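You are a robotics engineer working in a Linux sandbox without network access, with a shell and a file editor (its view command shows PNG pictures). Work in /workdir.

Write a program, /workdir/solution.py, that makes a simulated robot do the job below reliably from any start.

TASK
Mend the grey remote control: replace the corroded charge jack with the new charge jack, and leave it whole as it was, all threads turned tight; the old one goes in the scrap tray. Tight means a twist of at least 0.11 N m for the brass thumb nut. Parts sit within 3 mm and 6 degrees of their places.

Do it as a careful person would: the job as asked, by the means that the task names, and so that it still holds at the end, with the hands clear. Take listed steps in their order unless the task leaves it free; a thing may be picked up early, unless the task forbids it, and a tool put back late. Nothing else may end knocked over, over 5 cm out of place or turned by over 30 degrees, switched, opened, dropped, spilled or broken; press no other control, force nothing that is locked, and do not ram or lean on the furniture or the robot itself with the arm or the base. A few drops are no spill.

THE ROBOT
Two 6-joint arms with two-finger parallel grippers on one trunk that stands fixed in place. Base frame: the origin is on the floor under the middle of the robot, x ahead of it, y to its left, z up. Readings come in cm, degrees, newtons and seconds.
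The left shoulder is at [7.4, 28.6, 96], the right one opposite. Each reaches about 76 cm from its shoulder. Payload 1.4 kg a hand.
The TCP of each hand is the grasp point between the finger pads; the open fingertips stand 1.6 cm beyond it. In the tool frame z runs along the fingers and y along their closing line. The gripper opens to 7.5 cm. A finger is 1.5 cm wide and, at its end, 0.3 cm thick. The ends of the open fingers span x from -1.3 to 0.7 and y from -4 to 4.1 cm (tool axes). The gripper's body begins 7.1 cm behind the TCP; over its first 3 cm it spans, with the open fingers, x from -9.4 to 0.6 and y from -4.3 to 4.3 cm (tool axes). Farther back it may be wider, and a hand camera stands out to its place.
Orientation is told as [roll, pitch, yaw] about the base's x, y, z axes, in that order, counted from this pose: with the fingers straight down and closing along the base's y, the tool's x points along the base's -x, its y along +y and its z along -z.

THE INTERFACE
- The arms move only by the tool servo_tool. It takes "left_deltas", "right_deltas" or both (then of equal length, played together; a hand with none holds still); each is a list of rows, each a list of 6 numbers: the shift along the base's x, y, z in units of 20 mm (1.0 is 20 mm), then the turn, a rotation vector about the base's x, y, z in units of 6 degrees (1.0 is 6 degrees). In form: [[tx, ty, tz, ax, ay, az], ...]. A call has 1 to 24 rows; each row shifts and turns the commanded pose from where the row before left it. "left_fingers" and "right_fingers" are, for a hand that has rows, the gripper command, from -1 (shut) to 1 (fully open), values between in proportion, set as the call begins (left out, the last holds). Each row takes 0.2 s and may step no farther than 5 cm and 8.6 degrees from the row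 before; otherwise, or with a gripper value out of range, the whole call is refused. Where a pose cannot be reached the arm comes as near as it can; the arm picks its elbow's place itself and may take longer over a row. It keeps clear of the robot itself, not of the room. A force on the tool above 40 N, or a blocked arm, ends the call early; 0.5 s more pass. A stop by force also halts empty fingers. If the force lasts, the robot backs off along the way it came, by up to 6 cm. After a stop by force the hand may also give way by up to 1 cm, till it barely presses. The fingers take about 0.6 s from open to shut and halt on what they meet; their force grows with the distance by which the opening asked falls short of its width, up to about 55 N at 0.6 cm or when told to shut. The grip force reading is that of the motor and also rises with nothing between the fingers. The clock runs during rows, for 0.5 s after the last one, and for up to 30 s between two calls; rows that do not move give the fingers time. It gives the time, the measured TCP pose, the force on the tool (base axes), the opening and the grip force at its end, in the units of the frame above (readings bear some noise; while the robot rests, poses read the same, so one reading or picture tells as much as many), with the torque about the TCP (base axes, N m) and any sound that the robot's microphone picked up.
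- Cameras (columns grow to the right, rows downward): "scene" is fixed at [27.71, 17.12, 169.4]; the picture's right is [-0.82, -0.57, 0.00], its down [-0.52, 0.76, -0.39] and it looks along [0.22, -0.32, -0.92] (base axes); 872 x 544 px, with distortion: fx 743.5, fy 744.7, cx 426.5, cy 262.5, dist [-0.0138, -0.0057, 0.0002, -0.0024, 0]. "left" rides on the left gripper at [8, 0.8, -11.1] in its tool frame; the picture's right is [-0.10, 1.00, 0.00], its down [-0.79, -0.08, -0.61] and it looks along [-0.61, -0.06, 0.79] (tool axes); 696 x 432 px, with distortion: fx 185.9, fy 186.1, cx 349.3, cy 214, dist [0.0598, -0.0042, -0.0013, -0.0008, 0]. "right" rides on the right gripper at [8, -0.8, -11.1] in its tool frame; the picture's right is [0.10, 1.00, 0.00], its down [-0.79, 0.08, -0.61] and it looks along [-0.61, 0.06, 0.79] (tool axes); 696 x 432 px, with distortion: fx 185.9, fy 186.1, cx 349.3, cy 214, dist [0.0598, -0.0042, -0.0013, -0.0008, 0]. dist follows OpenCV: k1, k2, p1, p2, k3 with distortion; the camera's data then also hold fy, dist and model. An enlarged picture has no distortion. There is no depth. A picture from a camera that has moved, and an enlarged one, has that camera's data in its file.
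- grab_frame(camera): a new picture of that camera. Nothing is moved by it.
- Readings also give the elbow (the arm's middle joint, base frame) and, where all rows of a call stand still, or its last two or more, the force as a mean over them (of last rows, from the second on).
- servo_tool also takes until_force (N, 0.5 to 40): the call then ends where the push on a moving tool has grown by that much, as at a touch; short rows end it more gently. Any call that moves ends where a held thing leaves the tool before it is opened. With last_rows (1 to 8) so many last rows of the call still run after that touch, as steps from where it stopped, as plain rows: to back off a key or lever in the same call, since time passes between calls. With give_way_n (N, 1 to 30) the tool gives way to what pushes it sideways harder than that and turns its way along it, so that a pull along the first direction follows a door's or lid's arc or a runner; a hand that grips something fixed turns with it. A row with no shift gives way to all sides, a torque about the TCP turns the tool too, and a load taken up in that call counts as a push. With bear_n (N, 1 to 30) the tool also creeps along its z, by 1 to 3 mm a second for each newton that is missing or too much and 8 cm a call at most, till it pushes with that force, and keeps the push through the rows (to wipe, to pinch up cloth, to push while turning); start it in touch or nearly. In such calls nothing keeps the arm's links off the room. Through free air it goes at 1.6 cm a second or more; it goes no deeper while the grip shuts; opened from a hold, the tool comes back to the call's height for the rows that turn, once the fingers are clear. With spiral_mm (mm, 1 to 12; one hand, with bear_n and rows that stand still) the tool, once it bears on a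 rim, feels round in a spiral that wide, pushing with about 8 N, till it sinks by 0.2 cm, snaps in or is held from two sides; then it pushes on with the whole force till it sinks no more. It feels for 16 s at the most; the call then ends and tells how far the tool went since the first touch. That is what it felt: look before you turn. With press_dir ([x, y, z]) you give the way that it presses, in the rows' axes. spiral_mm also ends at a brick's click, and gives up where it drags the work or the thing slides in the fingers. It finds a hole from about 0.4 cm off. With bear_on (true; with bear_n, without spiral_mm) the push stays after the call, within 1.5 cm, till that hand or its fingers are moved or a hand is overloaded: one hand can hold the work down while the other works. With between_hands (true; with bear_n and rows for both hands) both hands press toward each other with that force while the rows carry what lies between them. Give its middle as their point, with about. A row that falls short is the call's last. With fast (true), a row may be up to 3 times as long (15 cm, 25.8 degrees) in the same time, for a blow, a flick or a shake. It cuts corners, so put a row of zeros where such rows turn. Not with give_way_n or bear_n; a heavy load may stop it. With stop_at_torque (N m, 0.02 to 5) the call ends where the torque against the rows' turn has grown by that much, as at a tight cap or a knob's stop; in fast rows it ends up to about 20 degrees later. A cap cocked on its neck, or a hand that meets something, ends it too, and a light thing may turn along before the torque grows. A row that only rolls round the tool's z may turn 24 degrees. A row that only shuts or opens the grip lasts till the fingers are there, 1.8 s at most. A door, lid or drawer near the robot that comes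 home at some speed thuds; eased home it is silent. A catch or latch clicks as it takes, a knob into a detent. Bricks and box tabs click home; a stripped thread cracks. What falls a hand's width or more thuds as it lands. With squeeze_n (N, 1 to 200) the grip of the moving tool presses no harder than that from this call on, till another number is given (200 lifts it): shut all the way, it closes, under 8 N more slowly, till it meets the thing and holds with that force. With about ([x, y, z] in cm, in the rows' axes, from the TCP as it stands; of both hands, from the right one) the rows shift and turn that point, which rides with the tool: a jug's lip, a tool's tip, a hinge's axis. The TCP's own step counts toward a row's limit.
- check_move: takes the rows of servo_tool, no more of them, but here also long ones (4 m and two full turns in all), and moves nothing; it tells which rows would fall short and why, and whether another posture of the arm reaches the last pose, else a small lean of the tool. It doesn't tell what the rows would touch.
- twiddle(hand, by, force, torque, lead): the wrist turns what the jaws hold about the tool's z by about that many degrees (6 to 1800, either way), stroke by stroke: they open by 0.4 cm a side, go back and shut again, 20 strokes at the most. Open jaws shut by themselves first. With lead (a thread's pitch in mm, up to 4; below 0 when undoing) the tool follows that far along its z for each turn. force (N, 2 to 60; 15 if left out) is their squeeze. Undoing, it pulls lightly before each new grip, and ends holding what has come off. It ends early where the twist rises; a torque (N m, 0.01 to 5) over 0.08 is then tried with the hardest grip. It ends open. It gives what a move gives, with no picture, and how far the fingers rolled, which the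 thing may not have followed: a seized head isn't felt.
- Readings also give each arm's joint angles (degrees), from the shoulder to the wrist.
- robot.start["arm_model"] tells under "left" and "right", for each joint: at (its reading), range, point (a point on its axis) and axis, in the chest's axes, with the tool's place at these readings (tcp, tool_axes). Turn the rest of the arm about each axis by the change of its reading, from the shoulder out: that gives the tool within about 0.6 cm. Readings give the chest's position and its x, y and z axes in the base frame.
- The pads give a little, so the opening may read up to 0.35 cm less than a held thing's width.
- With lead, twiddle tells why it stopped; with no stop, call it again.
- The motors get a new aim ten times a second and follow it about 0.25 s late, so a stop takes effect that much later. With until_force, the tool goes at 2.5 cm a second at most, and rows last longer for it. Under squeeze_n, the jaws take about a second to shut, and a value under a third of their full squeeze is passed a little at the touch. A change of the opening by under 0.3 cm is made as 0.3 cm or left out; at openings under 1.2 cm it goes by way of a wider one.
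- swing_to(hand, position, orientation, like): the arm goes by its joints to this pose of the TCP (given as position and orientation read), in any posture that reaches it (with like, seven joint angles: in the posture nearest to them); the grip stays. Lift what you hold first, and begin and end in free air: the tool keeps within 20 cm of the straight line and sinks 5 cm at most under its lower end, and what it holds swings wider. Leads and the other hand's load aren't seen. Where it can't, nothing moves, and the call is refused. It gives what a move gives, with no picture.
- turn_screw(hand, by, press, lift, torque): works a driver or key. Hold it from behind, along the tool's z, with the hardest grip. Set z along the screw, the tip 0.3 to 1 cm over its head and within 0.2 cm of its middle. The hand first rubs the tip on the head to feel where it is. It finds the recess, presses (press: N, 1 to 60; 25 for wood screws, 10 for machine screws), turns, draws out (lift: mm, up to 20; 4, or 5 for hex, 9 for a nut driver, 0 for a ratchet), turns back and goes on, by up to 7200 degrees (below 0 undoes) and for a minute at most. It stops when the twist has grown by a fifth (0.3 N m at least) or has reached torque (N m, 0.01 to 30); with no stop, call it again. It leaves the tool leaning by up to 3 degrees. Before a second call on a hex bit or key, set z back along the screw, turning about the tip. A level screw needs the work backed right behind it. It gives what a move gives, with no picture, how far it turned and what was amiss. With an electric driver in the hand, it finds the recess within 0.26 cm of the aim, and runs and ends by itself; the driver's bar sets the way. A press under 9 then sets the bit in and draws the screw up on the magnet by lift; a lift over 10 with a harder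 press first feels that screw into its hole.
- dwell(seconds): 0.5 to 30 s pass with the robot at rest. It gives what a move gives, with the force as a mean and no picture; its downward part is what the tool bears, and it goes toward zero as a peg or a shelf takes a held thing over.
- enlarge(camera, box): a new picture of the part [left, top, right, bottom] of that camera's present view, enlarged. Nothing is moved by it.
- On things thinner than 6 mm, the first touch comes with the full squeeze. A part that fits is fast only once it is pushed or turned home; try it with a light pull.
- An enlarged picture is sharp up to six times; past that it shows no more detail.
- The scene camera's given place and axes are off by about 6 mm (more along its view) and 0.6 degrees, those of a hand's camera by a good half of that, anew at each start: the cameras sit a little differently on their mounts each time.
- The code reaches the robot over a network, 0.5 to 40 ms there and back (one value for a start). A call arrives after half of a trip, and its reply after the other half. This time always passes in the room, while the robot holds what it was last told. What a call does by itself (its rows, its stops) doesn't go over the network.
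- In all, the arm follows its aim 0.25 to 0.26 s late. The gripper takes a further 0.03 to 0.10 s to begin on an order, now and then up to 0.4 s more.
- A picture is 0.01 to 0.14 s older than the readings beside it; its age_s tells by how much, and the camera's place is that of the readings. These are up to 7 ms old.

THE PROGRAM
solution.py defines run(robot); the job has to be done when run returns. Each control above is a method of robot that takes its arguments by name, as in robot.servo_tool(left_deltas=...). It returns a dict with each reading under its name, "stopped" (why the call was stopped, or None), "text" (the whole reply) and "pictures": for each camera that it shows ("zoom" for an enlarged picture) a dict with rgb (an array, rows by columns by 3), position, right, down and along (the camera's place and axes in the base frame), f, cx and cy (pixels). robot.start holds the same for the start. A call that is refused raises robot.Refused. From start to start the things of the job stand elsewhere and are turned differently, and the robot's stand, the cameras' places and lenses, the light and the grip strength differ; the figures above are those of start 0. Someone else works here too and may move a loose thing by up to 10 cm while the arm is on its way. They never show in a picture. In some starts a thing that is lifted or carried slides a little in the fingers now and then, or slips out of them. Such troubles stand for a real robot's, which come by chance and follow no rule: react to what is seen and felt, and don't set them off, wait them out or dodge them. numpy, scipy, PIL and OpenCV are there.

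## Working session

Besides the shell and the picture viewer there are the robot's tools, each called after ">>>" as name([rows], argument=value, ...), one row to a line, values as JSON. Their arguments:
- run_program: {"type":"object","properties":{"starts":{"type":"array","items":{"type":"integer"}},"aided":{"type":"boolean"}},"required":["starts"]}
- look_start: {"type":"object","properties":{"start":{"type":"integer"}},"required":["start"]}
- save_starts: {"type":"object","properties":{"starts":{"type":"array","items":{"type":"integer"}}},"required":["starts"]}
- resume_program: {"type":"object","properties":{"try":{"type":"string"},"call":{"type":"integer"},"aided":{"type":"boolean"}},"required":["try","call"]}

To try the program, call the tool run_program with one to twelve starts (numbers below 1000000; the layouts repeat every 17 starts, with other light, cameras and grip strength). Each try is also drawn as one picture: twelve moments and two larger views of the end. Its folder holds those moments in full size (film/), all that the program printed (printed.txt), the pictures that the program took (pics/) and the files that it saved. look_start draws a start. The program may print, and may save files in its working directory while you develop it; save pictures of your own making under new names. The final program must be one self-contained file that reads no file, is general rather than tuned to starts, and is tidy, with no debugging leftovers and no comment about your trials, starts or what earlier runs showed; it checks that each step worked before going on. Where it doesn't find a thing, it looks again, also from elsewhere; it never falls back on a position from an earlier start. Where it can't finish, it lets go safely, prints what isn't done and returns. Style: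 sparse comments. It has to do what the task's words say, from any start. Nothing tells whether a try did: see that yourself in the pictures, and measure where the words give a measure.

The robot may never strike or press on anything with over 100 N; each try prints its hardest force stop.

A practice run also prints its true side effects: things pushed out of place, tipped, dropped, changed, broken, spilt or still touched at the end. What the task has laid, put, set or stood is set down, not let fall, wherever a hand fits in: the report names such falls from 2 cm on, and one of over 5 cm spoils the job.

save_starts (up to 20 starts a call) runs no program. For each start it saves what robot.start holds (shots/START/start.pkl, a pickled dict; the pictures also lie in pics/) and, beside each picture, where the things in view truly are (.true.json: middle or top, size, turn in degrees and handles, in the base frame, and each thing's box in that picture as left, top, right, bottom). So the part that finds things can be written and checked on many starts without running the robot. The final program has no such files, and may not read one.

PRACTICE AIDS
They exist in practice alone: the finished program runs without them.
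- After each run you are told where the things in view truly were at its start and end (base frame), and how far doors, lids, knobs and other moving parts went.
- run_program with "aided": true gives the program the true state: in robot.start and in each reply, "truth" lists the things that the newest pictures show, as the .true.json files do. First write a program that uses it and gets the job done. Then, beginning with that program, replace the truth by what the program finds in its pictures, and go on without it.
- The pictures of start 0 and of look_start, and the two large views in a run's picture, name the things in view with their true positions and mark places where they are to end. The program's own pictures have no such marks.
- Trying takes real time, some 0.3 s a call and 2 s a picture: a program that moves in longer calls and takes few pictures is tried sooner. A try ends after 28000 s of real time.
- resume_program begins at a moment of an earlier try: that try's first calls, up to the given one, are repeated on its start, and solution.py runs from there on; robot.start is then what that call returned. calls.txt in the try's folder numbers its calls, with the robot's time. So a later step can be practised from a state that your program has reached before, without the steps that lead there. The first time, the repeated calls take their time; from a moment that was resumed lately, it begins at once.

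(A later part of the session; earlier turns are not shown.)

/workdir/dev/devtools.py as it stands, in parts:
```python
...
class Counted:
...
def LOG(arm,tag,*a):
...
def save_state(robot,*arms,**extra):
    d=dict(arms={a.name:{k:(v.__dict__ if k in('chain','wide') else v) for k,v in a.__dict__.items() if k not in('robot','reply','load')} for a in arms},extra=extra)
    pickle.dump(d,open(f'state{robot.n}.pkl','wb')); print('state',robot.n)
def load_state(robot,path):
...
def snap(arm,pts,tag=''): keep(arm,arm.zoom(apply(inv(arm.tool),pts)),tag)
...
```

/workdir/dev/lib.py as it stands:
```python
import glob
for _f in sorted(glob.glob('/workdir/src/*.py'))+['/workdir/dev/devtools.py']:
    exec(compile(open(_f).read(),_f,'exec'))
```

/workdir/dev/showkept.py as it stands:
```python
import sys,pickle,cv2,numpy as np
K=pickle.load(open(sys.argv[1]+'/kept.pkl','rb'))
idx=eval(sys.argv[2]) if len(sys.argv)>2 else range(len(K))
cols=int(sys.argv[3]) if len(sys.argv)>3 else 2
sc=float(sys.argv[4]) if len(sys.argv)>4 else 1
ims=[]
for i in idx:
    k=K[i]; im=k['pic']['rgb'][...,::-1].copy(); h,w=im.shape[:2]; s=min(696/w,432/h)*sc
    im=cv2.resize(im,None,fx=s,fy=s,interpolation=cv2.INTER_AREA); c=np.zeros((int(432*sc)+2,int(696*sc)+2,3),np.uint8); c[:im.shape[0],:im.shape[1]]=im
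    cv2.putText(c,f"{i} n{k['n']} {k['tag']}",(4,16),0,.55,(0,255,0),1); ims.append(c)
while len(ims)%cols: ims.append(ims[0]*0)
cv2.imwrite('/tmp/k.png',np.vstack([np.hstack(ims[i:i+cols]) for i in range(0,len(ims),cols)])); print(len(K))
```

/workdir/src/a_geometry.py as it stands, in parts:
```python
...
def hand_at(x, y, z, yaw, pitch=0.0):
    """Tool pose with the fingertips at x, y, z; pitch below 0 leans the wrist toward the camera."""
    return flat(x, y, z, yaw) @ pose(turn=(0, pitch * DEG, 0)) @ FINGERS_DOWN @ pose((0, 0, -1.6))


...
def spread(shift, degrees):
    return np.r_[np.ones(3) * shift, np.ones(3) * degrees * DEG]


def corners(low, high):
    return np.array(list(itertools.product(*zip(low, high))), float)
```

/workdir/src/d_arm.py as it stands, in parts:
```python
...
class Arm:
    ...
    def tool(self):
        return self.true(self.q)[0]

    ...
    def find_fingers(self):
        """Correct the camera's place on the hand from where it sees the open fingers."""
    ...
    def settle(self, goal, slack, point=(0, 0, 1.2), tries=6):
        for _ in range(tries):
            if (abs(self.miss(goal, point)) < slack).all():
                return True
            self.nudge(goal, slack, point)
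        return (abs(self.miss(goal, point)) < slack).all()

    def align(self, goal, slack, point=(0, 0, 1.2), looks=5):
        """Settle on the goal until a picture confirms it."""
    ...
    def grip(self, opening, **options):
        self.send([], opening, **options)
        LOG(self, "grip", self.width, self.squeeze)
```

>>> resume_program(try="013_start2", call=188, aided=true)

```text
start 2: the program ran to its end; ended at 385 s after 56 calls; force stops 0; side effects: mend pack is still touched; picture: runs/016_start2/film.png
truly, at the start (base frame, cm): yellow battery pack middle [36.9, 3.0, 81.5], turned -90.0 degrees; red pack clamp middle [36.9, -3.3, 82.4], turned -90.0 degrees; new charge jack middle [31.3, -0.1, 75.9], turned 54.0 degrees; brass thumb nut middle [36.9, -5.4, 83.2], turned -90.0 degrees; scrap tray top [47.0, 18.3, 75.6], turned -90.0 degrees; grey remote control middle [42.9, -1.2, 79.4], turned -90.0 degrees; scrap tray middle [47.0, 18.3, 76.1], turned -90.0 degrees; repair board middle [42.5, -3.2, 76.2], turned -90.0 degrees; orange t-shirt middle [60.8, -47.6, 77.7], its own corners (two of the hem, then the upper outer ends) [[62.8, -53.1, 74.3], [59.1, -47.7, 74.1], [62.5, -38.3, 74.1], [65.7, -45.5, 74.1]], the middle of its top edge [62.5, -43.7, 79.3], 17% lying open; blue lead middle [57.6, -64.5, 74.3]
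truly, at the end (base frame, cm): yellow battery pack middle [36.2, 2.3, 84.2], turned -90.0 degrees; red pack clamp middle [38.4, -22.1, 76.1], turned -90.0 degrees; new charge jack middle [31.3, -0.1, 75.9], turned 54.0 degrees; brass thumb nut middle [32.4, -22.4, 75.9], turned -113.0 degrees; scrap tray top [47.0, 18.3, 75.6], turned -90.0 degrees; grey remote control middle [42.9, -1.2, 79.4], turned -90.0 degrees; repair board middle [42.5, -3.2, 76.2], turned -90.0 degrees; scrap tray middle [47.0, 18.3, 76.1], turned -90.0 degrees; repair leaflet middle [75.2, -3.9, 87.3], turned -106.0 degrees; red tape gun middle [62.3, 35.9, 76.9], turned 2.0 degrees; brown carton right bottom flap middle [50.2, 54.5, 74.4], turned to -0.0 degrees (shut 90.0, open 0.0); brown carton back bottom flap middle [49.8, 57.5, 75.1], turned to 0.0 degrees (shut 90.0, open 0.0)
truly, parts that move: brown carton right bottom flap turns from 90 (shut) to 0 (open) degrees: -0 at the start, -0 to -0 on the way, -0 at the end; brown carton back bottom flap turns from 90 (shut) to 0 (open) degrees: 0 at the start, 0 to 0 on the way, 0 at the end
state 208
210 red pack clamp [36.8, -3.4, 82.8] -90.0 0
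212 red pack clamp [36.8, -3.4, 84.0] -90.0 0
214 red pack clamp [36.6, -3.6, 85.2] -90.0 1
220 red pack clamp [38.4, -22.1, 76.1] -90.0 0
state 227
state 237
239 yellow battery pack [36.9, 2.9, 81.5] -90.0 0
239 grey remote control [42.9, -1.2, 79.4] -90.0 0
241 yellow battery pack [36.8, 2.9, 82.2] -90.0 0
241 grey remote control [42.9, -1.2, 79.4] -90.0 0
243 yellow battery pack [36.2, 2.3, 84.2] -90.0 3
243 grey remote control [42.9, -1.2, 79.4] -90.0 0
```

```bash
cd /workdir && cut -c1-130 runs/016_start2/log.txt | tail -42
```

```text
202 r nudge [0.02 -0.01 -0.13 0.19 -0.32 -0.04] [0.00 0.00 0.00 -0.11 0.00 -0.26] [0.05 -0.02 0.03 -0.08 0.08 -0.25]
203 r nudge [0.01 -0.01 -0.13 0.19 -0.32 -0.04] [0.00 0.00 0.00 0.00 0.00 -0.16] [-0.01 0.02 -0.03 0.01 0.00 -0.01]
204 r nudge [-0.01 0.01 -0.12 0.20 -0.32 -0.14] [0.00 0.00 0.00 0.00 0.00 -0.09] [-0.03 0.00 0.02 -0.02 0.01 -0.13]
205 r fix [0.02 -0.01 -0.00 0.02 0.07 0.03] 0.78 211
206 r grip 1.70 38.10
207 r fix [-0.00 -0.00 0.01 0.02 0.02 0.01] 0.81 256
209 r go [0.09 0.03 0.32 0.10 -0.27 0.12]
210 r fix [-0.03 0.02 -0.04 0.00 0.02 -0.04] 0.81 268
210 r up [-0.07 0.74 8.83 0.27 0.08 89.84] [2.40 1.00 0.30] 1.70
211 r go [0.08 0.15 0.32 -0.00 -0.17 -0.14]
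212 r fix [0.07 -0.00 -0.01 -0.09 0.12 0.05] 0.84 294
212 r up [-0.08 0.71 9.98 0.07 -0.12 90.19] [-1.90 -2.50 -1.00] 1.70
213 r go [0.26 0.23 0.42 0.45 -0.59 0.23]
214 r fix [-0.04 -0.01 0.01 0.11 -0.10 -0.04] 0.84 308
214 r up [-0.28 0.53 11.20 0.70 0.55 89.74] [0.10 0.60 -0.70] 1.70
216 r go [-0.06 0.01 -0.10 -0.11 0.35 0.13]
217 r go [0.19 0.08 0.44 0.18 -0.56 -0.17]
218 r go [0.32 0.16 -0.03 0.27 -0.56 0.13]
219 r grip 3.40 0.00
221 r go [0.25 0.12 -0.06 0.09 -0.05 -0.07]
222 r go [0.33 0.17 0.35 0.20 -0.58 -0.05]
223 r fix [0.04 -0.01 -0.00 -0.13 0.01 -0.05] 0.81 257
225 r go [0.23 0.27 0.18 0.30 -0.06 0.11]
226 r fix [-0.16 0.09 0.02 0.02 -0.24 0.15] 0.86 286
228 r go [0.19 0.23 0.33 0.21 -0.35 0.19]
229 r nudge [-0.20 -0.13 -0.14 -0.95 0.78 0.17] [0.00 -0.43 0.00 -0.46 0.00 0.00] [-0.04 -0.69 0.15 -1.07 0.02 -0.06]
230 r nudge [-0.03 -0.10 -0.12 -0.86 0.38 0.19] [0.00 0.00 0.00 0.55 -0.16 0.00] [0.03 0.03 -0.02 0.32 -0.22 0.09]
231 r go [0.22 0.05 0.03 0.02 -0.24 -0.20]
232 r nudge [-0.02 -0.17 -0.08 -0.26 0.36 -0.19] [0.00 0.00 0.00 -0.42 0.39 0.00] [0.07 0.11 -0.20 -0.54 0.25 0.04]
233 r nudge [0.06 -0.02 -0.10 -0.07 0.16 -0.13] [0.00 0.00 0.00 0.30 0.30 0.00] [-0.07 -0.09 0.10 0.27 -0.02 0.00]
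234 r fix [-0.07 0.08 0.02 0.19 0.08 -0.08] 0.87 236
235 r grip 2.81 36.50
236 r fix [0.00 -0.00 0.01 -0.04 -0.01 0.02] 0.87 235
238 r go [0.03 0.05 0.75 -0.14 -0.11 -0.12]
239 r fix [-0.01 0.04 -0.04 0.00 -0.01 -0.03] 0.86 232
239 r up [0.00 7.67 8.09 0.11 -10.13 90.07] [-1.00 0.90 -3.50] 2.81
240 r go [0.05 0.06 1.34 0.25 -0.42 -0.03]
241 r fix [0.01 0.05 -0.02 -0.05 0.07 -0.12] 0.85 237
241 r up [-0.00 7.68 8.72 0.41 -9.81 89.83] [1.10 0.70 -4.00] 2.81
242 r go [0.53 0.58 1.30 1.64 -1.74 0.02]
243 r fix [-0.04 -0.05 -0.03 0.12 -0.11 -0.05] 0.78 241
243 r up [-0.58 7.11 10.74 1.88 -8.25 89.65] [2.80 3.50 -2.00] 2.81
```

```bash
cd /workdir && cat > dev/lagdata.py <<'E'
import pickle,numpy as np,sys
np.set_printoptions(precision=2,suppress=True,linewidth=220)
def load(p):
    out=[];f=open(p,'rb')
    while True:
        try: out.append(pickle.load(f))
        except EOFError: return out
if __name__=='__main__':
  for d in load(sys.argv[1]+'/data.pkl'):
    before,path,cmd,way,learn=d['a'][:5]
    last=np.degrees(path[-1]-([before]+list(path))[-2])
    e=np.degrees(cmd-d['q'])
    print(d['n'],d['h'][0],'e',e,'st',last,'Jz',d['J'][2].round(1),'w%.1f %d'%(d['w'],d['sq']))
E
python dev/lagdata.py runs/016_start2 | cut -c1-200
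```

```text
190 r e [-0.39 -1.89  0.72 -0.7   1.26  1.52] st [-3.09 -1.62  1.72 -0.2   0.05  3.59] Jz [  0.  -25.4 -20.5   2.6   3.7   0.2] w1.6 27
191 r e [ 0.72  1.04  0.72 -1.18  0.99  1.22] st [ 0.04  2.78  1.29 -4.01  0.02  0.05] Jz [  0.  -24.9 -14.8   3.2   3.7   0.3] w1.6 27
192 r e [ 0.61  1.35  0.68 -1.45  0.16 -0.48] st [ 0.02  0.4   0.15 -0.71  0.   -0.01] Jz [  0.  -24.8 -13.6   3.2   3.7   0.3] w1.6 27
195 r e [ 0.37 -1.07 -1.44  1.29  0.09  0.83] st [ 0.01 -1.74 -2.42  4.    0.    0.01] Jz [  0.  -25.2 -20.7   2.6   3.7   0.2] w3.4 0
196 r e [ 0.56  1.38 -1.69  1.7  -0.43  1.25] st [ 1.38  3.68 -5.85  2.21 -0.01  1.38] Jz [  0.  -37.3 -20.3   4.3   2.8   0.2] w3.0 0
199 r e [-0.09 -2.04 -0.3   0.38  0.09  0.29] st [ 0.   -0.68  0.    0.    0.    0.  ] Jz [  0.  -37.4 -20.6   4.    2.8   0.2] w3.0 0
200 r e [-0.19  1.39  1.02 -1.15  1.41  1.16] st [-0.01  0.34  0.43 -0.76  0.03  0.05] Jz [  0.  -37.4 -19.8   4.2   2.7   0.2] w3.0 0
202 r e [-0.05 -0.15 -0.18 -0.93 -0.06 -0.96] st [ 0.    0.    0.   -0.11  0.   -0.26] Jz [  0.  -37.4 -19.8   4.2   2.8   0.2] w3.0 0
203 r e [ 0.01 -0.18 -0.12  0.22  0.02 -1.11] st [ 0.    0.    0.    0.    0.   -0.16] Jz [  0.  -37.4 -19.8   4.2   2.8   0.2] w3.0 0
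204 r e [ 0.03 -0.17 -0.17  0.25  0.02 -0.99] st [ 0.    0.    0.    0.    0.   -0.09] Jz [  0.  -37.4 -19.8   4.2   2.8   0.2] w3.0 0
209 r e [ 0.48 -2.32 -1.33  1.68  1.29  1.17] st [ 0.02 -0.29 -0.12  0.29  0.06  0.08] Jz [  0.  -37.3 -19.9   4.1   2.8   0.2] w1.7 37
211 r e [ 0.46 -1.94 -1.94  2.05  1.29 -0.76] st [ 0.01 -0.19 -0.36  0.51  0.03 -0.02] Jz [  0.  -37.3 -20.2   4.1   2.8   0.2] w1.7 37
213 r e [ 0.28 -2.19 -1.82  1.57  1.26  1.1 ] st [ 0.01 -0.08 -0.49  0.57  0.02  0.04] Jz [  0.  -37.  -20.2   4.4   2.8   0.2] w1.7 37
216 r e [-0.55 -1.76  0.64 -0.7  -1.14 -1.1 ] st [-2.92 -1.02  1.1  -0.17 -0.03 -2.95] Jz [  0.  -31.  -21.5   2.3   3.8   0.2] w1.7 37
217 r e [ 0.3   1.02  0.56 -0.64 -0.08 -0.69] st [ 0.01  2.39  1.18 -3.5  -0.   -0.02] Jz [  0.  -30.7 -16.9   2.6   3.8   0.2] w1.7 37
218 r e [ 0.17  1.86  0.49 -1.44 -0.06  1.21] st [ 0.    0.35  0.13 -0.6  -0.    0.04] Jz [  0.  -30.5 -16.1   2.7   3.8   0.2] w1.7 37
221 r e [ 0.3  -1.49 -1.69  1.39 -0.84 -0.53] st [ 0.01 -1.4  -2.34  3.64 -0.01 -0.01] Jz [  0.  -30.6 -21.2   2.4   3.8   0.2] w3.4 0
222 r e [ 0.57  1.78 -2.05  1.72  0.3   1.31] st [ 1.98  2.52 -3.92  1.4   0.    1.99] Jz [  0.  -36.5 -20.3   4.2   2.8   0.2] w3.4 0
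225 r e [ 0.56  2.26 -2.47 -0.31 -1.31  1.17] st [ 0.99  1.64 -3.14 -0.54 -1.56  1.18] Jz [  0.  -41.8 -23.6   1.3   0.6   0.2] w4.0 0
228 r e [ 0.67  1.87 -0.32 -0.4  -1.04  1.16] st [ 0.11  1.16  0.97 -2.59 -0.3   0.2 ] Jz [  0.  -41.9 -23.4   1.3   0.5   0.2] w4.0 0
229 r e [ 0.04 -1.75 -0.3  -0.3   0.    0.2 ] st [ 0.   -0.43  0.   -0.46  0.    0.  ] Jz [  0.  -42.4 -24.2   0.6   0.5   0.1] w4.0 0
230 r e [-0.03 -0.13 -0.13  1.6  -1.07  0.05] st [ 0.    0.    0.    0.55 -0.16  0.  ] Jz [  0.  -42.3 -24.    0.7   0.4   0.2] w4.0 0
231 r e [ 0.35  1.94  0.24 -0.6   1.34 -0.93] st [ 0.01  0.42  0.25 -0.49  0.06 -0.03] Jz [  0.  -42.  -23.2   1.2   0.5   0.2] w4.0 0
232 r e [-0.07 -0.21  0.05 -0.54  1.32  0.1 ] st [ 0.    0.    0.   -0.42  0.39  0.  ] Jz [  0.  -42.3 -23.5   0.9   0.6   0.2] w4.0 0
233 r e [ 0.07 -0.01 -0.25  1.51  1.56  0.14] st [0.  0.  0.  0.3 0.3 0. ] Jz [  0.  -42.2 -23.3   1.    0.5   0.2] w4.0 0
238 r e [ 0.67 -2.17 -2.29  3.03  1.6   1.46] st [ 0.04 -0.12 -0.4   0.52  0.07  0.07] Jz [  0.  -42.2 -23.3   1.1   0.5   0.2] w2.8 36
240 r e [ 0.51 -2.94 -2.31  3.33  1.55  1.36] st [ 0.02 -0.13 -0.43  0.56  0.03  0.02] Jz [  0.  -42.1 -23.3   1.3   0.5   0.2] w2.8 36
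242 r e [ 0.31 -3.02 -2.11  1.3   1.15  0.08] st [ 0.01 -0.13 -0.42  0.51  0.01 -0.  ] Jz [  0.  -41.4 -22.8   2.1   0.5   0.3] w2.8 36
```

```bash
cd /workdir && cat > solution.py <<'E'
import sys; sys.path.insert(0,'/workdir/dev')
from lib import *
def T(robot,n):
    t=robot.truth[n]; print(robot.n,n,t['centre'],t['yaw'],t['tilt'])
def run(robot):
    robot=Counted(robot,237)
    L,R,_=load_state(robot,'/workdir/runs/016_start2/state237.pkl')
    B='yellow battery pack'
    lag=R.lag.copy(); R.lag[0,1:3]-=np.r_[1,.5]*DEG; R.lag[1,1:3]+=np.r_[1,1.1]*DEG
    for z in (7.3,8.5,10.5):
        R.go(hand_at(0,8,z,90,-10),.3); R.fix(); LOG(R,'up',R.tool@FINGERS_DOWN,R.force,R.width); T(robot,B); T(robot,'grey remote control')
    snap(R,corners((-3,2,5),(3,14,12)),'batt up')
    R.go(hand_at(0,8,12,90,-10));R.go(hand_at(8,-18,12,90)); R.go(hand_at(8,-18,3,90)); R.go(hand_at(8,-18,1.5,90),.3); R.lag=lag; R.go(hand_at(8,-18,1.4,90),.3); R.grip(4.4); snap(R,corners((5,-24,0),(11,-12,3)),'batt down'); T(robot,B)
    R.go(hand_at(8,-18,11,90),opening=7.5); save_state(robot,L,R)
    for p in ((0,10,10,90,-10),(1,9,10,140,-10),(0,5,10,40,0)):
        R.go(hand_at(*p)); R.fix(); snap(R,corners((-2.5,2,4),(2.5,14,6)),'bay'); snap(R,corners((-1.5,11,3),(1.5,13.5,5)),'jack')
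    R.go(hand_at(5,-20,14,90))
    L.go(hand_at(-1,22,12,-90)); L.find_fingers(); L.go(hand_at(0,8,16,-90)); L.fix()
    for p in ((0,12,10,-90,0),(0,3,10,-90,0),(0,10,10,-30,0),(2,10,10,-150,0),(0,1,10,-150,0)):
        L.go(hand_at(*p)); L.fix(); snap(L,corners((-2.5,2,4),(2.5,14,6)),'bay'); snap(L,corners((-1.5,11,3),(1.5,13.5,5)) if p[1]>2 else corners((-1,-3,6),(1,1,9)),'jack')
    L.go(hand_at(0,12,10,-90)); L.fix()
    save_state(robot,L,R)
E
```

```text
(no output)
```

>>> resume_program(try="016_start2", call=237, aided=true)

```text
start 2: the program ran to its end; ended at 441 s after 55 calls; force stops 0; side effects: none; picture: runs/017_start2/film.png
truly, at the start (base frame, cm): yellow battery pack middle [36.9, 3.0, 81.5], turned -90.0 degrees; red pack clamp middle [36.9, -3.3, 82.4], turned -90.0 degrees; new charge jack middle [31.3, -0.1, 75.9], turned 54.0 degrees; brass thumb nut middle [36.9, -5.4, 83.2], turned -90.0 degrees; scrap tray top [47.0, 18.3, 75.6], turned -90.0 degrees; grey remote control middle [42.9, -1.2, 79.4], turned -90.0 degrees; scrap tray middle [47.0, 18.3, 76.1], turned -90.0 degrees; repair board middle [42.5, -3.2, 76.2], turned -90.0 degrees; orange t-shirt middle [60.8, -47.6, 77.7], its own corners (two of the hem, then the upper outer ends) [[62.8, -53.1, 74.3], [59.1, -47.7, 74.1], [62.5, -38.3, 74.1], [65.7, -45.5, 74.1]], the middle of its top edge [62.5, -43.7, 79.3], 17% lying open; blue lead middle [57.6, -64.5, 74.3]
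truly, at the end (base frame, cm): yellow battery pack middle [44.9, -23.1, 76.6], turned -90.0 degrees; red pack clamp middle [38.4, -22.1, 76.1], turned -90.0 degrees; new charge jack middle [31.3, -0.1, 75.9], turned 54.0 degrees; brass thumb nut middle [32.4, -22.4, 75.9], turned -113.0 degrees; corroded charge jack middle [36.8, 6.9, 79.2], turned -90.0 degrees; scrap tray top [47.0, 18.3, 75.6], turned -90.0 degrees; grey remote control middle [42.9, -1.2, 79.4], turned -90.0 degrees; repair board middle [42.5, -3.2, 76.2], turned -90.0 degrees; scrap tray middle [47.0, 18.3, 76.1], turned -90.0 degrees; orange t-shirt middle [60.8, -47.6, 77.7], its own corners (two of the hem, then the upper outer ends) [[62.8, -53.1, 74.3], [59.1, -47.7, 74.1], [62.5, -38.3, 74.1], [65.7, -45.5, 74.1]], the middle of its top edge [62.5, -43.7, 79.3], 17% lying open; repair leaflet middle [75.2, -3.9, 87.3], turned -106.0 degrees; red tape gun middle [62.3, 35.9, 76.9], turned 2.0 degrees
truly, parts that move: brown carton right bottom flap turns from 90 (shut) to 0 (open) degrees: -0 at the start, -0 to -0 on the way, -0 at the end; brown carton back bottom flap turns from 90 (shut) to 0 (open) degrees: 0 at the start, 0 to 0 on the way, 0 at the end
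240 yellow battery pack [36.8, 2.9, 81.8] -90.0 0
240 grey remote control [42.9, -1.2, 79.4] -90.0 0
242 yellow battery pack [36.7, 2.8, 83.6] -90.0 0
242 grey remote control [42.9, -1.2, 79.4] -90.0 0
244 yellow battery pack [36.7, 2.7, 85.5] -90.0 0
244 grey remote control [42.9, -1.2, 79.4] -90.0 0
252 yellow battery pack [44.9, -23.1, 76.6] -90.0 0
state 253
state 292
```

```bash
cd /workdir && python dev/showkept.py runs/017_start2 "[2,3,4,5,6,7]" 2 1; cp /tmp/k.png /tmp/k1.png; python dev/showkept.py runs/017_start2 "[8,9,12,13,14,15]" 2 1; grep fix runs/017_start2/log.txt | tail -12
```

```text
18
18
242 r fix [0.00 0.00 0.03 -0.01 0.03 -0.01] 0.85 247
244 r fix [-0.02 0.01 -0.02 -0.02 0.02 -0.04] 0.81 265
255 r fix [0.07 -0.06 0.00 -0.05 0.01 0.11] 0.90 247
259 r fix [-0.00 0.02 0.03 0.16 -0.05 -0.04] 0.92 254
263 r fix [0.09 -0.05 0.02 -0.12 0.25 0.03] 0.90 358
270 l fix [1.28 -0.32 -0.36 1.51 1.16 1.86] 0.96 404
272 l fix [0.02 0.20 0.06 -0.01 -0.24 -0.09] 0.89 241
276 l fix [0.03 -0.03 -0.11 0.13 0.02 -0.10] 0.95 326
280 l fix [-0.04 -0.03 0.10 0.02 0.16 0.07] 0.88 304
284 l fix [0.12 0.12 -0.01 -0.24 -0.15 -0.04] 0.93 379
288 l fix [-0.07 -0.01 -0.09 -0.08 -0.04 -0.04] 0.96 299
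292 l fix [0.02 -0.02 0.06 0.03 0.11 0.07] 0.90 250
```

View /tmp/k1.png

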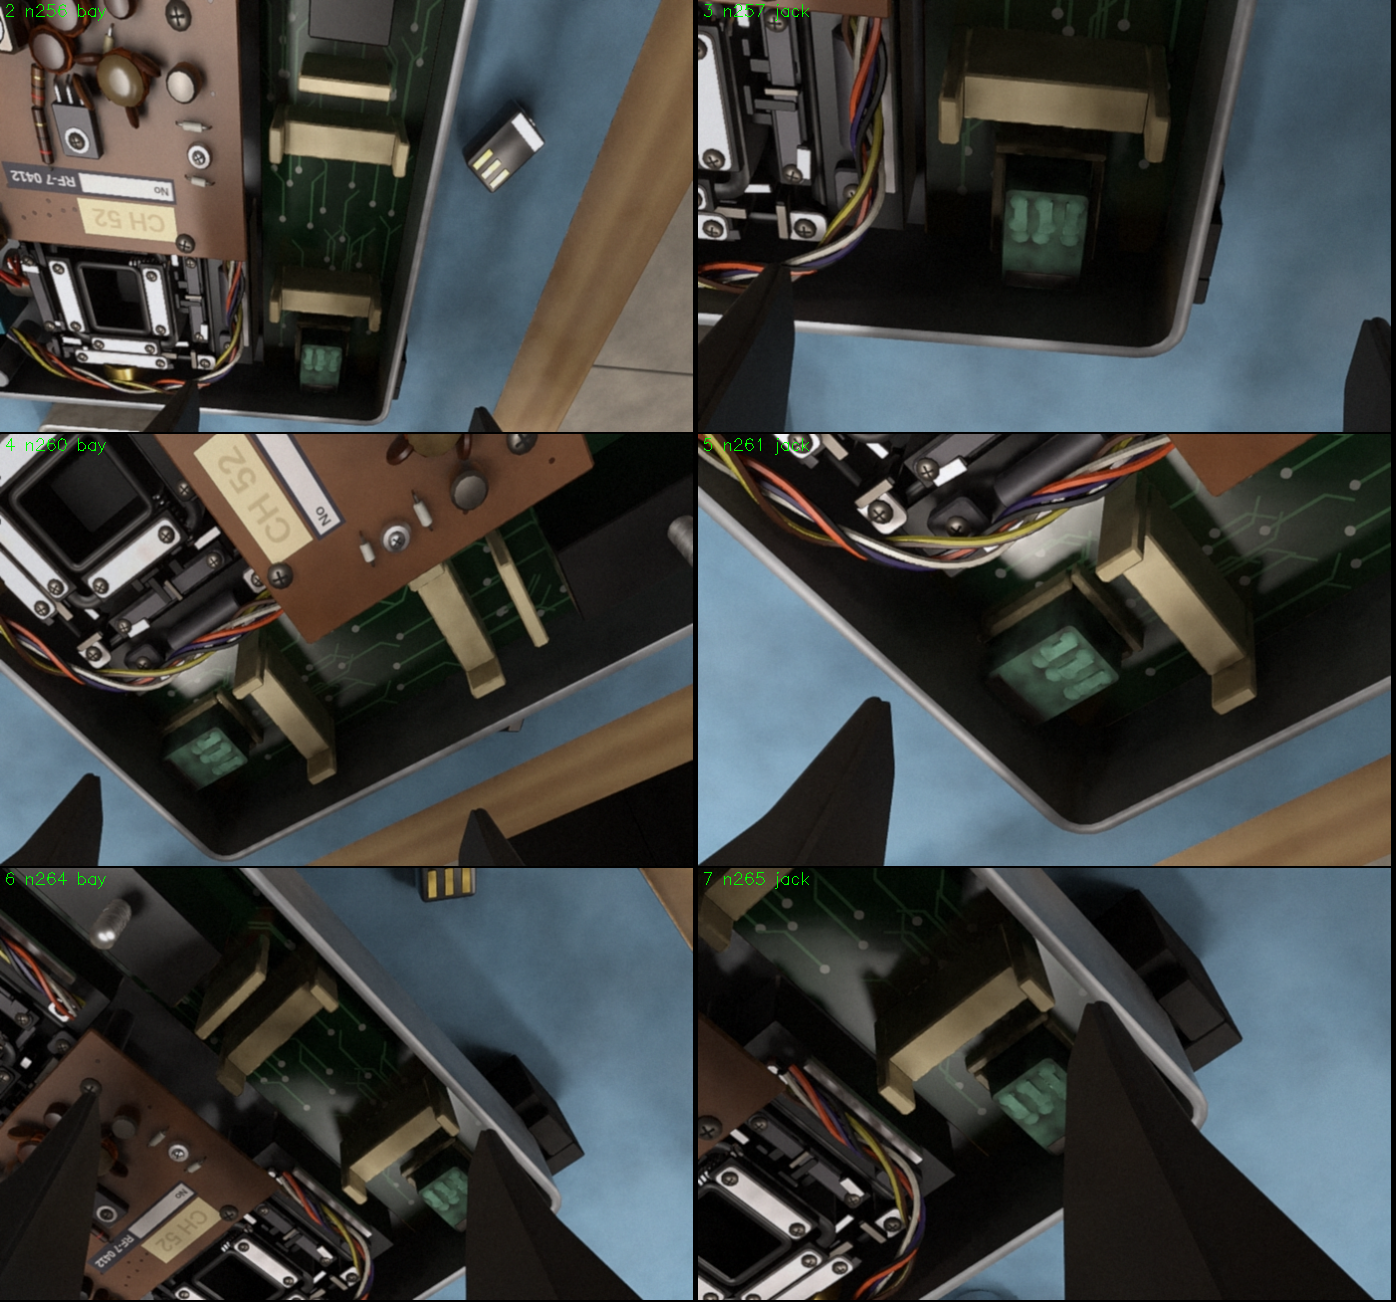

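View /tmp/k.png

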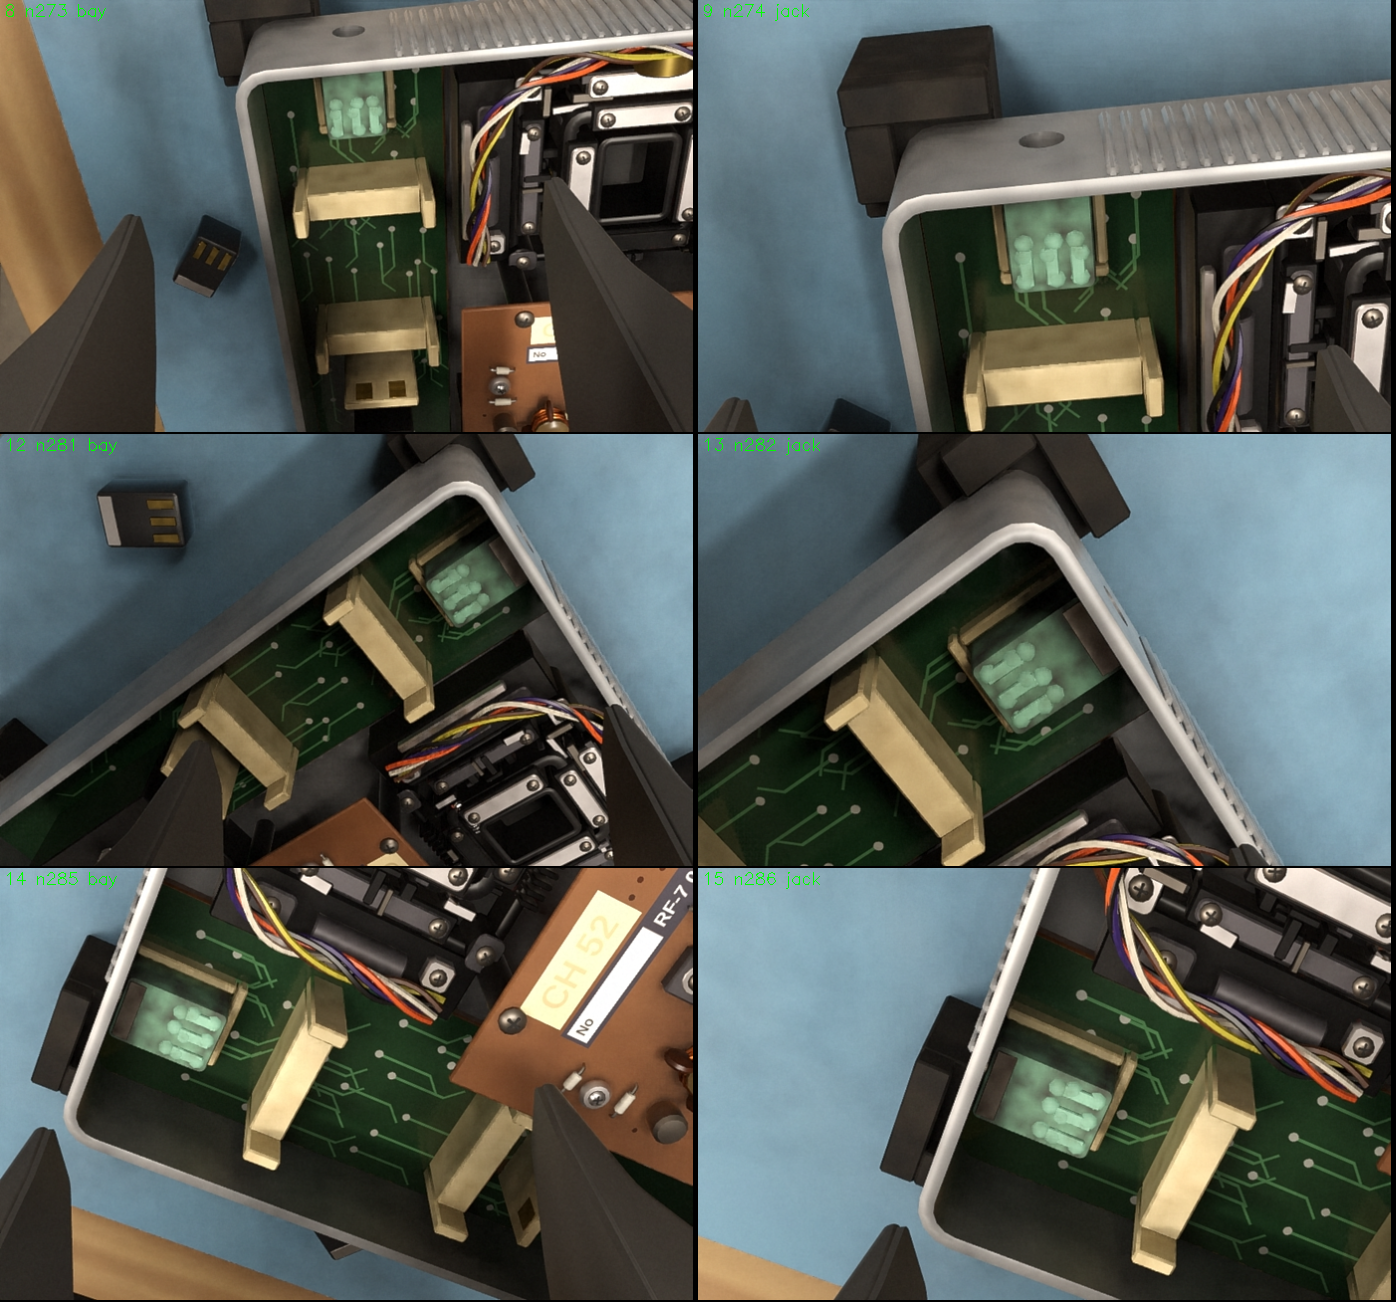

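```bash
cd /workdir && cat dev/eba.py; cat dev/ortho.py
```

```text
# offline edge bundle adjustment: features with free parameters + camera poses
import sys; sys.path.insert(0,'/workdir/dev')
from base import *
import cv2
from scipy.ndimage import gaussian_filter1d
CH=dict(L=[.33,.34,.33],D=[-.33,-.34,-.33],R=[1,-.5,-.5],B=[0,0,1],Y=[.5,.5,-1],P=[1,0,-.5],RG=[1,-1,0],NB=[.5,0,-1],YY=[.7,.5,-.7])
def feat(kind,v,n):
    "points, tangents (inside on the left seen from above)"
    if kind=='rect':
        x0,x1,y0,y1,z=v; m=n['m']; P=[];T=[]
        for k,(a,b) in enumerate((((x0,y0),(x1,y0)),((x1,y0),(x1,y1)),((x1,y1),(x0,y1)),((x0,y1),(x0,y0)))):
            if str(k) not in n.get('sides','0123'): continue
            a=np.r_[a,z];b=np.r_[b,z];L=np.linalg.norm(b-a);t=(b-a)/L
            c=n.setdefault(k,max(2,int((L-2*m)/n.get('d',.15))))
            P+=[a+t*s for s in np.linspace(m,L-m,c)]; T+=[t]*c
        return np.array(P),np.array(T)
    if kind=='rrect':
        x,y,w,h,a,z=v; P,T=feat('rect',[-w/2,w/2,-h/2,h/2,z],n); Q=rv([0,0,a]); return P@Q.T+[x,y,0],T@Q.T
    if kind=='circ':
        x,y,r,z=v; a=np.linspace(0,2*np.pi,n.get('n',24),endpoint=False)
        return np.c_[x+r*np.cos(a),y+r*np.sin(a),z+0*a],np.c_[-np.sin(a),np.cos(a),0*a]
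def proj(p,C,t,X):
    v=(X-t)@C; return p['f']*v[:,:2]/v[:,2:]+[p['cx'],p['cy']],v
def search(img,uv,nr,ch,reach,thr=3):
    s=np.arange(-reach-2,reach+2.01,.5); tg=nr[:,::-1]*[1,-1]; pr=0
    for o in (-1,0,1):
        g=(uv[:,None]+nr[:,None]*s[:,None]+o*tg[:,None]).astype(np.float32)
        pr=pr+np.einsum('nsc,nc->ns',cv2.remap(img,g[...,0],g[...,1],cv2.INTER_LINEAR,borderMode=cv2.BORDER_REPLICATE),ch)/3
    d=gaussian_filter1d(pr,1.4,axis=1,order=1,mode='nearest')*2
    pk=(d[:,1:-1]>=d[:,:-2])&(d[:,1:-1]>d[:,2:])&(abs(s[1:-1])<=reach)
    sc=np.where(pk,d[:,1:-1],0)*np.exp(-.5*(s[1:-1]/reach)**2); k=sc.argmax(1)+1; i=np.arange(len(uv))
    a,b,c=d[i,k-1],d[i,k],d[i,k+1]
    off=s[k]+.25*(a-c)/np.minimum(a-2*b+c,-1e-6)
    ok=(sc.max(1)>thr)&(uv[:,0]>3)&(uv[:,1]>3)&(uv[:,0]<img.shape[1]-4)&(uv[:,1]<img.shape[0]-4)
    return np.where(ok,off,0),ok,b
def normals(p,C,t,P,T):
    uv,v=proj(p,C,t,P); d=proj(p,C,t,P+.01*T)[0]-uv; d/=np.linalg.norm(d,axis=1)[:,None]
    return uv,v,np.c_[d[:,1],-d[:,0]]
def solve(V,Fs,mode,reaches,fixed=(),camw=(1,100),verbose=True,damp=25):
    names=list(Fs)
    for reach in reaches:
        Ps=[feat(*Fs[k][:3]) for k in names]; P=np.concatenate([a[0] for a in Ps]); T=np.concatenate([a[1] for a in Ps])
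        idx=np.concatenate([[i]*len(a[0]) for i,a in enumerate(Ps)]); ch=np.array([CH[Fs[names[i]][3]] for i in idx])
        dP=[]; who=[]
        for i,k in enumerate(names):
            if k in fixed: continue
            for j in range(len(Fs[k][1])):
                v=np.array(Fs[k][1],float); v[j]+=1e-3; d=np.zeros_like(P); d[idx==i]=(feat(Fs[k][0],v,Fs[k][2])[0]-Ps[i][0])/1e-3; dP.append(d); who.append((k,j))
        dP=np.array(dP).reshape(-1,len(P),3); m=len(dP); nc={'none':0,'rot':3,'cams':6*len(V)}[mode]
        H=np.zeros((m+nc,m+nc)); g=np.zeros(m+nc); st=[]
        for vi,(p,C,t) in enumerate(V):
            uv,v,nr=normals(p,C,t,P,T); off,ok,_=search(p['rgb'].astype(np.float32),uv,nr,ch,reach)
            out=np.c_[T[:,1],-T[:,0],0*T[:,0]]; facing=((t-P)*out).sum(1)>0
            sil=np.array([Fs[k][2].get('sil',0) for k in names])[idx]; ok&=(sil==0)|((sil>0)&~facing)|((sil<0)&facing)
            if 'free' in p: ok&=p['free'][np.clip(uv[:,1].astype(int),0,p['free'].shape[0]-1),np.clip(uv[:,0].astype(int),0,p['free'].shape[1]-1)]
            JX=(np.c_[nr,-(nr*v[:,:2]).sum(1)/v[:,2]]*(p['f']/v[:,2:]))@C.T
            J=np.zeros((len(P),m+nc)); J[:,:m]=np.einsum('nc,mnc->nm',JX,dP)
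            if mode=='rot': J[:,m:]=-np.cross(P-[4,4,7],JX)
            if mode=='cams': J[:,m+6*vi:m+6*vi+6]=np.c_[-JX,-np.cross(P-t,JX)]
            w=ok/(1+(off/max(.35,reach/4))**2)**2
            H+=J.T@(J*w[:,None]); g+=J.T@(w*off); st.append(np.where(ok,off,np.nan))
        pr=np.r_[np.full(m,damp),np.tile([camw[0]]*3+[camw[1]]*3,len(V)) if mode=='cams' else np.ones(nc)]
        dx=np.linalg.solve(H+np.diag(pr),g)
        for (k,j),d in zip(who,dx): Fs[k][1][j]+=d
        for vi,(p,C,t) in enumerate(V):
            if mode=='rot': Q=rv(dx[m:]); V[vi]=(p,Q@C,Q@(t-[4,4,7])+[4,4,7])
            if mode=='cams': d=dx[m+6*vi:m+6*vi+6]; V[vi]=(p,rv(d[3:])@C,t+d[:3])
    st=np.array(st)
    if verbose:
        for i,k in enumerate(names):
            e=abs(st[:,idx==i]); print(k,[round(float(a),3) for a in Fs[k][1]],'found %.2f med %.2f'%((e<1).mean(),np.nanmedian(e)))
    return st
def draw(view,Fs,scale=1):
    p,C,t=view; im=cv2.resize(p['rgb'],None,fx=scale,fy=scale,interpolation=cv2.INTER_CUBIC)
    for k in Fs:
        for u in proj(p,C,t,feat(*Fs[k][:3])[0])[0]:
            u=(u+.5)*scale-.5
            if abs(u).max()<5000: cv2.circle(im,(int(round(u[0])),int(round(u[1]))),1,(0,255,0),-1)
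    return im[...,::-1]
import sys; sys.path.insert(0,'/workdir/dev')
from base import *
import cv2
def ortho(views,z,x1,y1,w,h,s,grid=True):
    # picture up = +x, left = +y ; top-left corner at (x1,y1)
    G=np.array([[0,-1/s,x1],[-1/s,0,y1],[0,0,1]]); out=[]
    for p,C,t in views:
        H=np.array([[p['f'],0,p['cx']],[0,p['f'],p['cy']],[0,0,1]])@C.T@np.c_[[1,0,0],[0,1,0],np.array([0,0,z])-t]@G
        out.append(cv2.warpPerspective(p['rgb'].astype(np.float32),H,(int(w*s),int(h*s)),flags=cv2.INTER_LINEAR|cv2.WARP_INVERSE_MAP,borderValue=(np.nan,)*3).astype(np.float16))
    import warnings; warnings.simplefilter('ignore')
    out=np.array(out)
    m=np.concatenate([np.nan_to_num(np.nanmedian(out[:,i:i+50].astype(np.float32),0)) for i in range(0,out.shape[1],50)])
    m=np.ascontiguousarray((255*(m/255)**0.75).astype(np.uint8))
    if grid:
        for x in range(int(np.ceil(x1-h)),int(x1)+1):
            for y in range(int(np.ceil(y1-w)),int(y1)+1):
                cv2.drawMarker(m,(int(round((y1-y)*s)),int(round((x1-x)*s))),(0,255,0),cv2.MARKER_CROSS,5)
            cv2.putText(m,str(x),(0,int((x1-x)*s)+4),0,0.45,(0,255,0))
        for y in range(int(np.ceil(y1-w)),int(y1)+1): cv2.putText(m,str(y),(int((y1-y)*s)-6,12),0,0.45,(0,255,0))
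    return m
if __name__=='__main__':
    D=pickle.load(open('runs/005_start2/log.pkl','rb')); S=D['shots']; M=pickle.load(open('dev/sfm.pkl','rb'))
    X=M['X'][M['cnt']>=4]; P=X[(X[:,0]>2.5)&(abs(X[:,2]-82.55)<.3)]
    best=max(((abs(P[:,2]-a*(P[:,0]-6)-b*(P[:,1]-4)-z)<.015).sum(),a,b,z) for a in np.arange(-.03,.03,.002) for b in np.arange(-.03,.03,.002) for z in np.arange(82.3,82.7,.01)); print(best)
    w=1.*(abs(P[:,2]-best[1]*(P[:,0]-6)-best[2]*(P[:,1]-4)-best[3])<.02)
    for sc in [.01,.01,.01,.01]:
        A=np.c_[P[:,:2],np.ones(len(P))]; c=np.linalg.lstsq(A*w[:,None],P[:,2]*w,rcond=None)[0]; r=P[:,2]-A@c; w=1/(1+(r/sc)**2)
    print(c,(abs(r)<.02).sum())
    R=Rot.align_vectors([[0,0,1]],[[-c[0],-c[1],1]])[0].as_matrix()
    Y=X@R.T; B=Y[(X[:,0]<1)&(X[:,0]>-1)&(X[:,1]>9)&(X[:,1]<13)]; print(np.median(B,0),np.median((P@R.T)[abs(r)<.02],0))
    t=np.r_[-(R@[0,0,83])[:2],7.7-np.median(B[:,2])]
    V=[(s['pic'],R@C,R@p+t) for s,C,p in zip(S,M['Cs'],M['ts'])]
    pickle.dump(V,open('dev/views0.pkl','wb'))
    print(np.histogram((Y+t)[:,2],np.arange(4.5,8,.1))[0])
    cv2.imwrite('pics/o1.png',ortho(V,np.median((P@R.T)[abs(r)<.02],0)[2]+t[2],15,15,21,19,50)[...,::-1])
    cv2.imwrite('pics/o2.png',ortho(V,5.65,15,15,21,19,50)[...,::-1])
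```

```bash
cd /workdir && cat > solution.py <<'E'
import sys; sys.path.insert(0,'/workdir/dev')
from lib import *
def T(robot,n):
    t=robot.truth[n]; print(robot.n,n,t['centre'],t['yaw'],t['tilt'])
def run(robot):
    robot=Counted(robot,292)
    L,R,_=load_state(robot,'/workdir/runs/017_start2/state292.pkl')
    B='corroded charge jack'; sl=spread(np.array([.1,.1,.12]),1.5)
    H=lambda z:hand_at(0,12.05,z,-90,-5)
    L.go(H(7),opening=2.5); L.align(H(7),sl); L.go(H(5.3),.4); L.settle(H(5.3),sl); L.go(H(4),.4); L.align(H(4),sl)
    J=corners((-1.5,11,3),(1.5,13.5,5)); snap(L,J,'open')
    L.grip(0,squeeze_n=30); L.fix(); snap(L,J,'held'); save_state(robot,L,R)
    for z in (4.7,5.5,7.5):
        L.go(H(z),.3); L.fix(); LOG(L,'up',L.tool@FINGERS_DOWN,L.force,L.width); T(robot,B); T(robot,'grey remote control'); snap(L,J+(0,0,z-4),'up')
    if L.tool[2,3]<8: return
    L.go(H(9)); L.go(hand_at(10,24,9,-90)); L.go(hand_at(10,24,4,-90)); snap(L,corners((5,18,0),(15,30,2)),'tray');L.go(hand_at(10,24,.9,-90),.3); T(robot,B); L.grip(2.6); snap(L,corners((5,18,0),(15,30,2)),'tray')
    L.go(hand_at(10,24,10,-90),opening=7.5);snap(L,corners((5,18,0),(15,30,2)),'tray')
    for p in ((0,7,9,-90,0),(0,3,9,-90,0),(0,10,9,-30,0),(2,10,9,-150,0),(0,7,9,-130,0),(0,7,9,-50,0)):
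        L.go(hand_at(*p)); L.fix(); snap(L,J,'seat')
    L.go(hand_at(-5.5,5,10,-90)); L.fix(); snap(L,corners((-7,4,0),(-4,7,1)),'new')
    save_state(robot,L,R)
E
```

```text
(no output)
```

>>> resume_program(try="017_start2", call=292, aided=true)

```text
start 2: the program ran to its end; ended at 471 s after 31 calls; force stops 0; side effects: mend old jack is still touched; picture: runs/018_start2/film.png
truly, at the start (base frame, cm): yellow battery pack middle [36.9, 3.0, 81.5], turned -90.0 degrees; red pack clamp middle [36.9, -3.3, 82.4], turned -90.0 degrees; new charge jack middle [31.3, -0.1, 75.9], turned 54.0 degrees; brass thumb nut middle [36.9, -5.4, 83.2], turned -90.0 degrees; scrap tray top [47.0, 18.3, 75.6], turned -90.0 degrees; grey remote control middle [42.9, -1.2, 79.4], turned -90.0 degrees; scrap tray middle [47.0, 18.3, 76.1], turned -90.0 degrees; repair board middle [42.5, -3.2, 76.2], turned -90.0 degrees; orange t-shirt middle [60.8, -47.6, 77.7], its own corners (two of the hem, then the upper outer ends) [[62.8, -53.1, 74.3], [59.1, -47.7, 74.1], [62.5, -38.3, 74.1], [65.7, -45.5, 74.1]], the middle of its top edge [62.5, -43.7, 79.3], 17% lying open; blue lead middle [57.6, -64.5, 74.3]
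truly, at the end (base frame, cm): yellow battery pack middle [44.9, -23.1, 76.6], turned -90.0 degrees; red pack clamp middle [38.4, -22.1, 76.1], turned -90.0 degrees; new charge jack middle [31.3, -0.1, 75.9], turned 54.0 degrees; brass thumb nut middle [32.4, -22.4, 75.9], turned -113.0 degrees; corroded charge jack middle [36.6, 6.9, 81.3], turned -89.0 degrees; scrap tray top [47.0, 18.3, 75.6], turned -90.0 degrees; grey remote control middle [42.7, -1.1, 80.5], turned -89.0 degrees; repair board middle [42.5, -3.2, 76.2], turned -90.0 degrees; scrap tray middle [47.0, 18.3, 76.1], turned -90.0 degrees; orange t-shirt middle [60.8, -47.6, 77.7], its own corners (two of the hem, then the upper outer ends) [[62.8, -53.1, 74.3], [59.1, -47.7, 74.1], [62.5, -38.3, 74.1], [65.7, -45.5, 74.1]], the middle of its top edge [62.5, -43.7, 79.3], 17% lying open; repair leaflet middle [75.2, -3.9, 87.3], turned -106.0 degrees; red tape gun middle [62.3, 35.9, 76.9], turned 2.0 degrees
truly, parts that move: brown carton right bottom flap turns from 90 (shut) to 0 (open) degrees: -0 at the start, -0 to -0 on the way, -0 at the end; brown carton back bottom flap turns from 90 (shut) to 0 (open) degrees: 0 at the start, 0 to 0 on the way, 0 at the end
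state 313
315 corroded charge jack [36.8, 6.9, 79.2] -90.0 0
315 grey remote control [42.9, -1.2, 79.4] -90.0 0
318 corroded charge jack [36.8, 6.9, 79.4] -90.0 1
318 grey remote control [42.9, -1.2, 79.5] -90.0 1
322 corroded charge jack [36.6, 6.9, 81.3] -89.0 5
322 grey remote control [42.7, -1.1, 80.5] -89.0 6
```

```bash
cd /workdir && cut -c1-130 runs/018_start2/log.txt; python dev/showkept.py runs/018_start2 "[0,1]" 2 1; python dev/lagdata.py runs/018_start2 | tail -3
```

```text
294 l go [0.22 0.07 0.11 -0.48 -0.17 0.07]
295 l nudge [-0.04 0.16 0.11 -0.49 0.62 0.10] [0.00 0.00 0.00 -0.29 0.58 0.00] [0.10 0.00 0.01 -0.62 0.53 0.04]
296 l nudge [-0.08 0.11 0.10 -0.69 0.72 0.09] [0.00 0.00 0.00 0.31 0.28 0.00] [0.01 0.03 -0.05 0.07 0.22 0.01]
297 l nudge [-0.09 0.05 0.07 -0.79 0.82 0.08] [0.00 0.00 0.00 0.29 0.08 0.00] [-0.00 -0.08 0.07 -0.00 0.14 -0.00]
298 l fix [-0.09 -0.12 0.04 0.08 0.02 0.08] 0.80 174
299 l nudge [-0.15 -0.04 0.08 -0.76 0.70 0.01] [0.00 0.00 0.00 0.31 -0.53 0.00] [0.00 0.07 -0.02 0.10 -0.13 -0.01]
300 l nudge [-0.02 -0.00 0.09 -0.56 0.40 0.04] [0.00 0.00 0.00 0.20 -0.39 0.00] [-0.00 -0.07 0.11 0.05 -0.35 -0.01]
301 l fix [0.02 -0.02 0.04 0.05 -0.02 0.03] 0.83 188
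302 l go [0.11 0.00 0.04 -0.18 -0.04 0.06]
303 l nudge [0.10 -0.01 0.02 -0.48 0.16 0.14] [0.00 0.00 0.00 -0.18 0.22 0.00] [0.13 0.03 -0.06 0.08 0.36 0.04]
304 l go [0.05 -0.04 0.03 -0.28 -0.04 0.06]
305 l fix [0.06 0.10 0.05 0.03 -0.59 -0.29] 0.71 111
306 l nudge [0.14 -0.00 -0.04 -1.07 0.21 0.22] [0.00 0.00 0.00 -0.31 0.27 0.24] [0.12 -0.01 -0.01 -0.02 0.29 0.23]
307 l nudge [0.12 -0.04 -0.06 -1.27 0.41 0.30] [0.00 0.00 0.00 -0.26 0.23 0.00] [0.07 -0.03 0.05 -0.04 0.28 -0.02]
308 l nudge [0.01 0.13 -0.04 -0.97 0.71 0.37] [0.00 0.00 0.00 -0.27 0.09 0.00] [0.07 0.01 -0.01 -0.42 -0.03 -0.01]
309 l fix [-0.15 -0.08 0.05 -0.08 -0.13 0.21] 0.71 112
311 l grip 1.41 28.10
312 l fix [0.03 0.01 -0.02 -0.14 0.18 0.02] 0.65 117
314 l go [-0.00 -0.00 0.63 -0.72 0.18 0.10]
315 l fix [0.02 -0.00 -0.02 0.13 -0.13 -0.23] 0.66 118
315 l up [0.01 12.17 5.65 0.32 -4.15 -90.34] [1.60 -1.20 -1.90] 1.41
317 l go [-0.02 -0.10 1.27 -0.85 0.02 0.14]
318 l fix [0.04 0.06 -0.09 0.45 0.05 -0.23] 0.66 123
318 l up [-0.04 12.25 5.73 0.49 -4.20 -90.38] [1.80 -1.30 -5.30] 1.41
320 l go [0.25 -0.04 1.48 -0.57 -0.71 0.16]
321 l fix [-0.30 0.15 -0.86 0.30 0.12 0.22] 0.23 46
322 l fix [-0.41 -0.15 -1.68 0.74 4.43 -0.50] 0.63 134
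322 l up [-0.10 12.38 5.89 0.09 -8.87 -90.58] [-1.10 -0.80 -5.40] 1.41
5
314 l e [-0.87 -2.93 -1.13  2.18 -1.99 -1.08] st [-0.14 -0.32 -0.03  0.25 -0.32 -0.06] Jz [ -0.  -36.3 -20.2   2.2   2.2   0.1] w1.4 28
317 l e [-0.75 -3.63 -1.59  3.13 -1.98 -0.12] st [-0.08 -0.34 -0.18  0.45 -0.17 -0.  ] Jz [ -0.  -36.3 -20.2   2.3   2.1   0.1] w1.4 28
320 l e [-0.78 -3.62 -2.05  3.22 -1.31  0.06] st [-0.03 -0.23 -0.31  0.53 -0.08  0.  ] Jz [ -0.  -36.1 -20.5   2.6   1.8   0.2] w1.4 29
```

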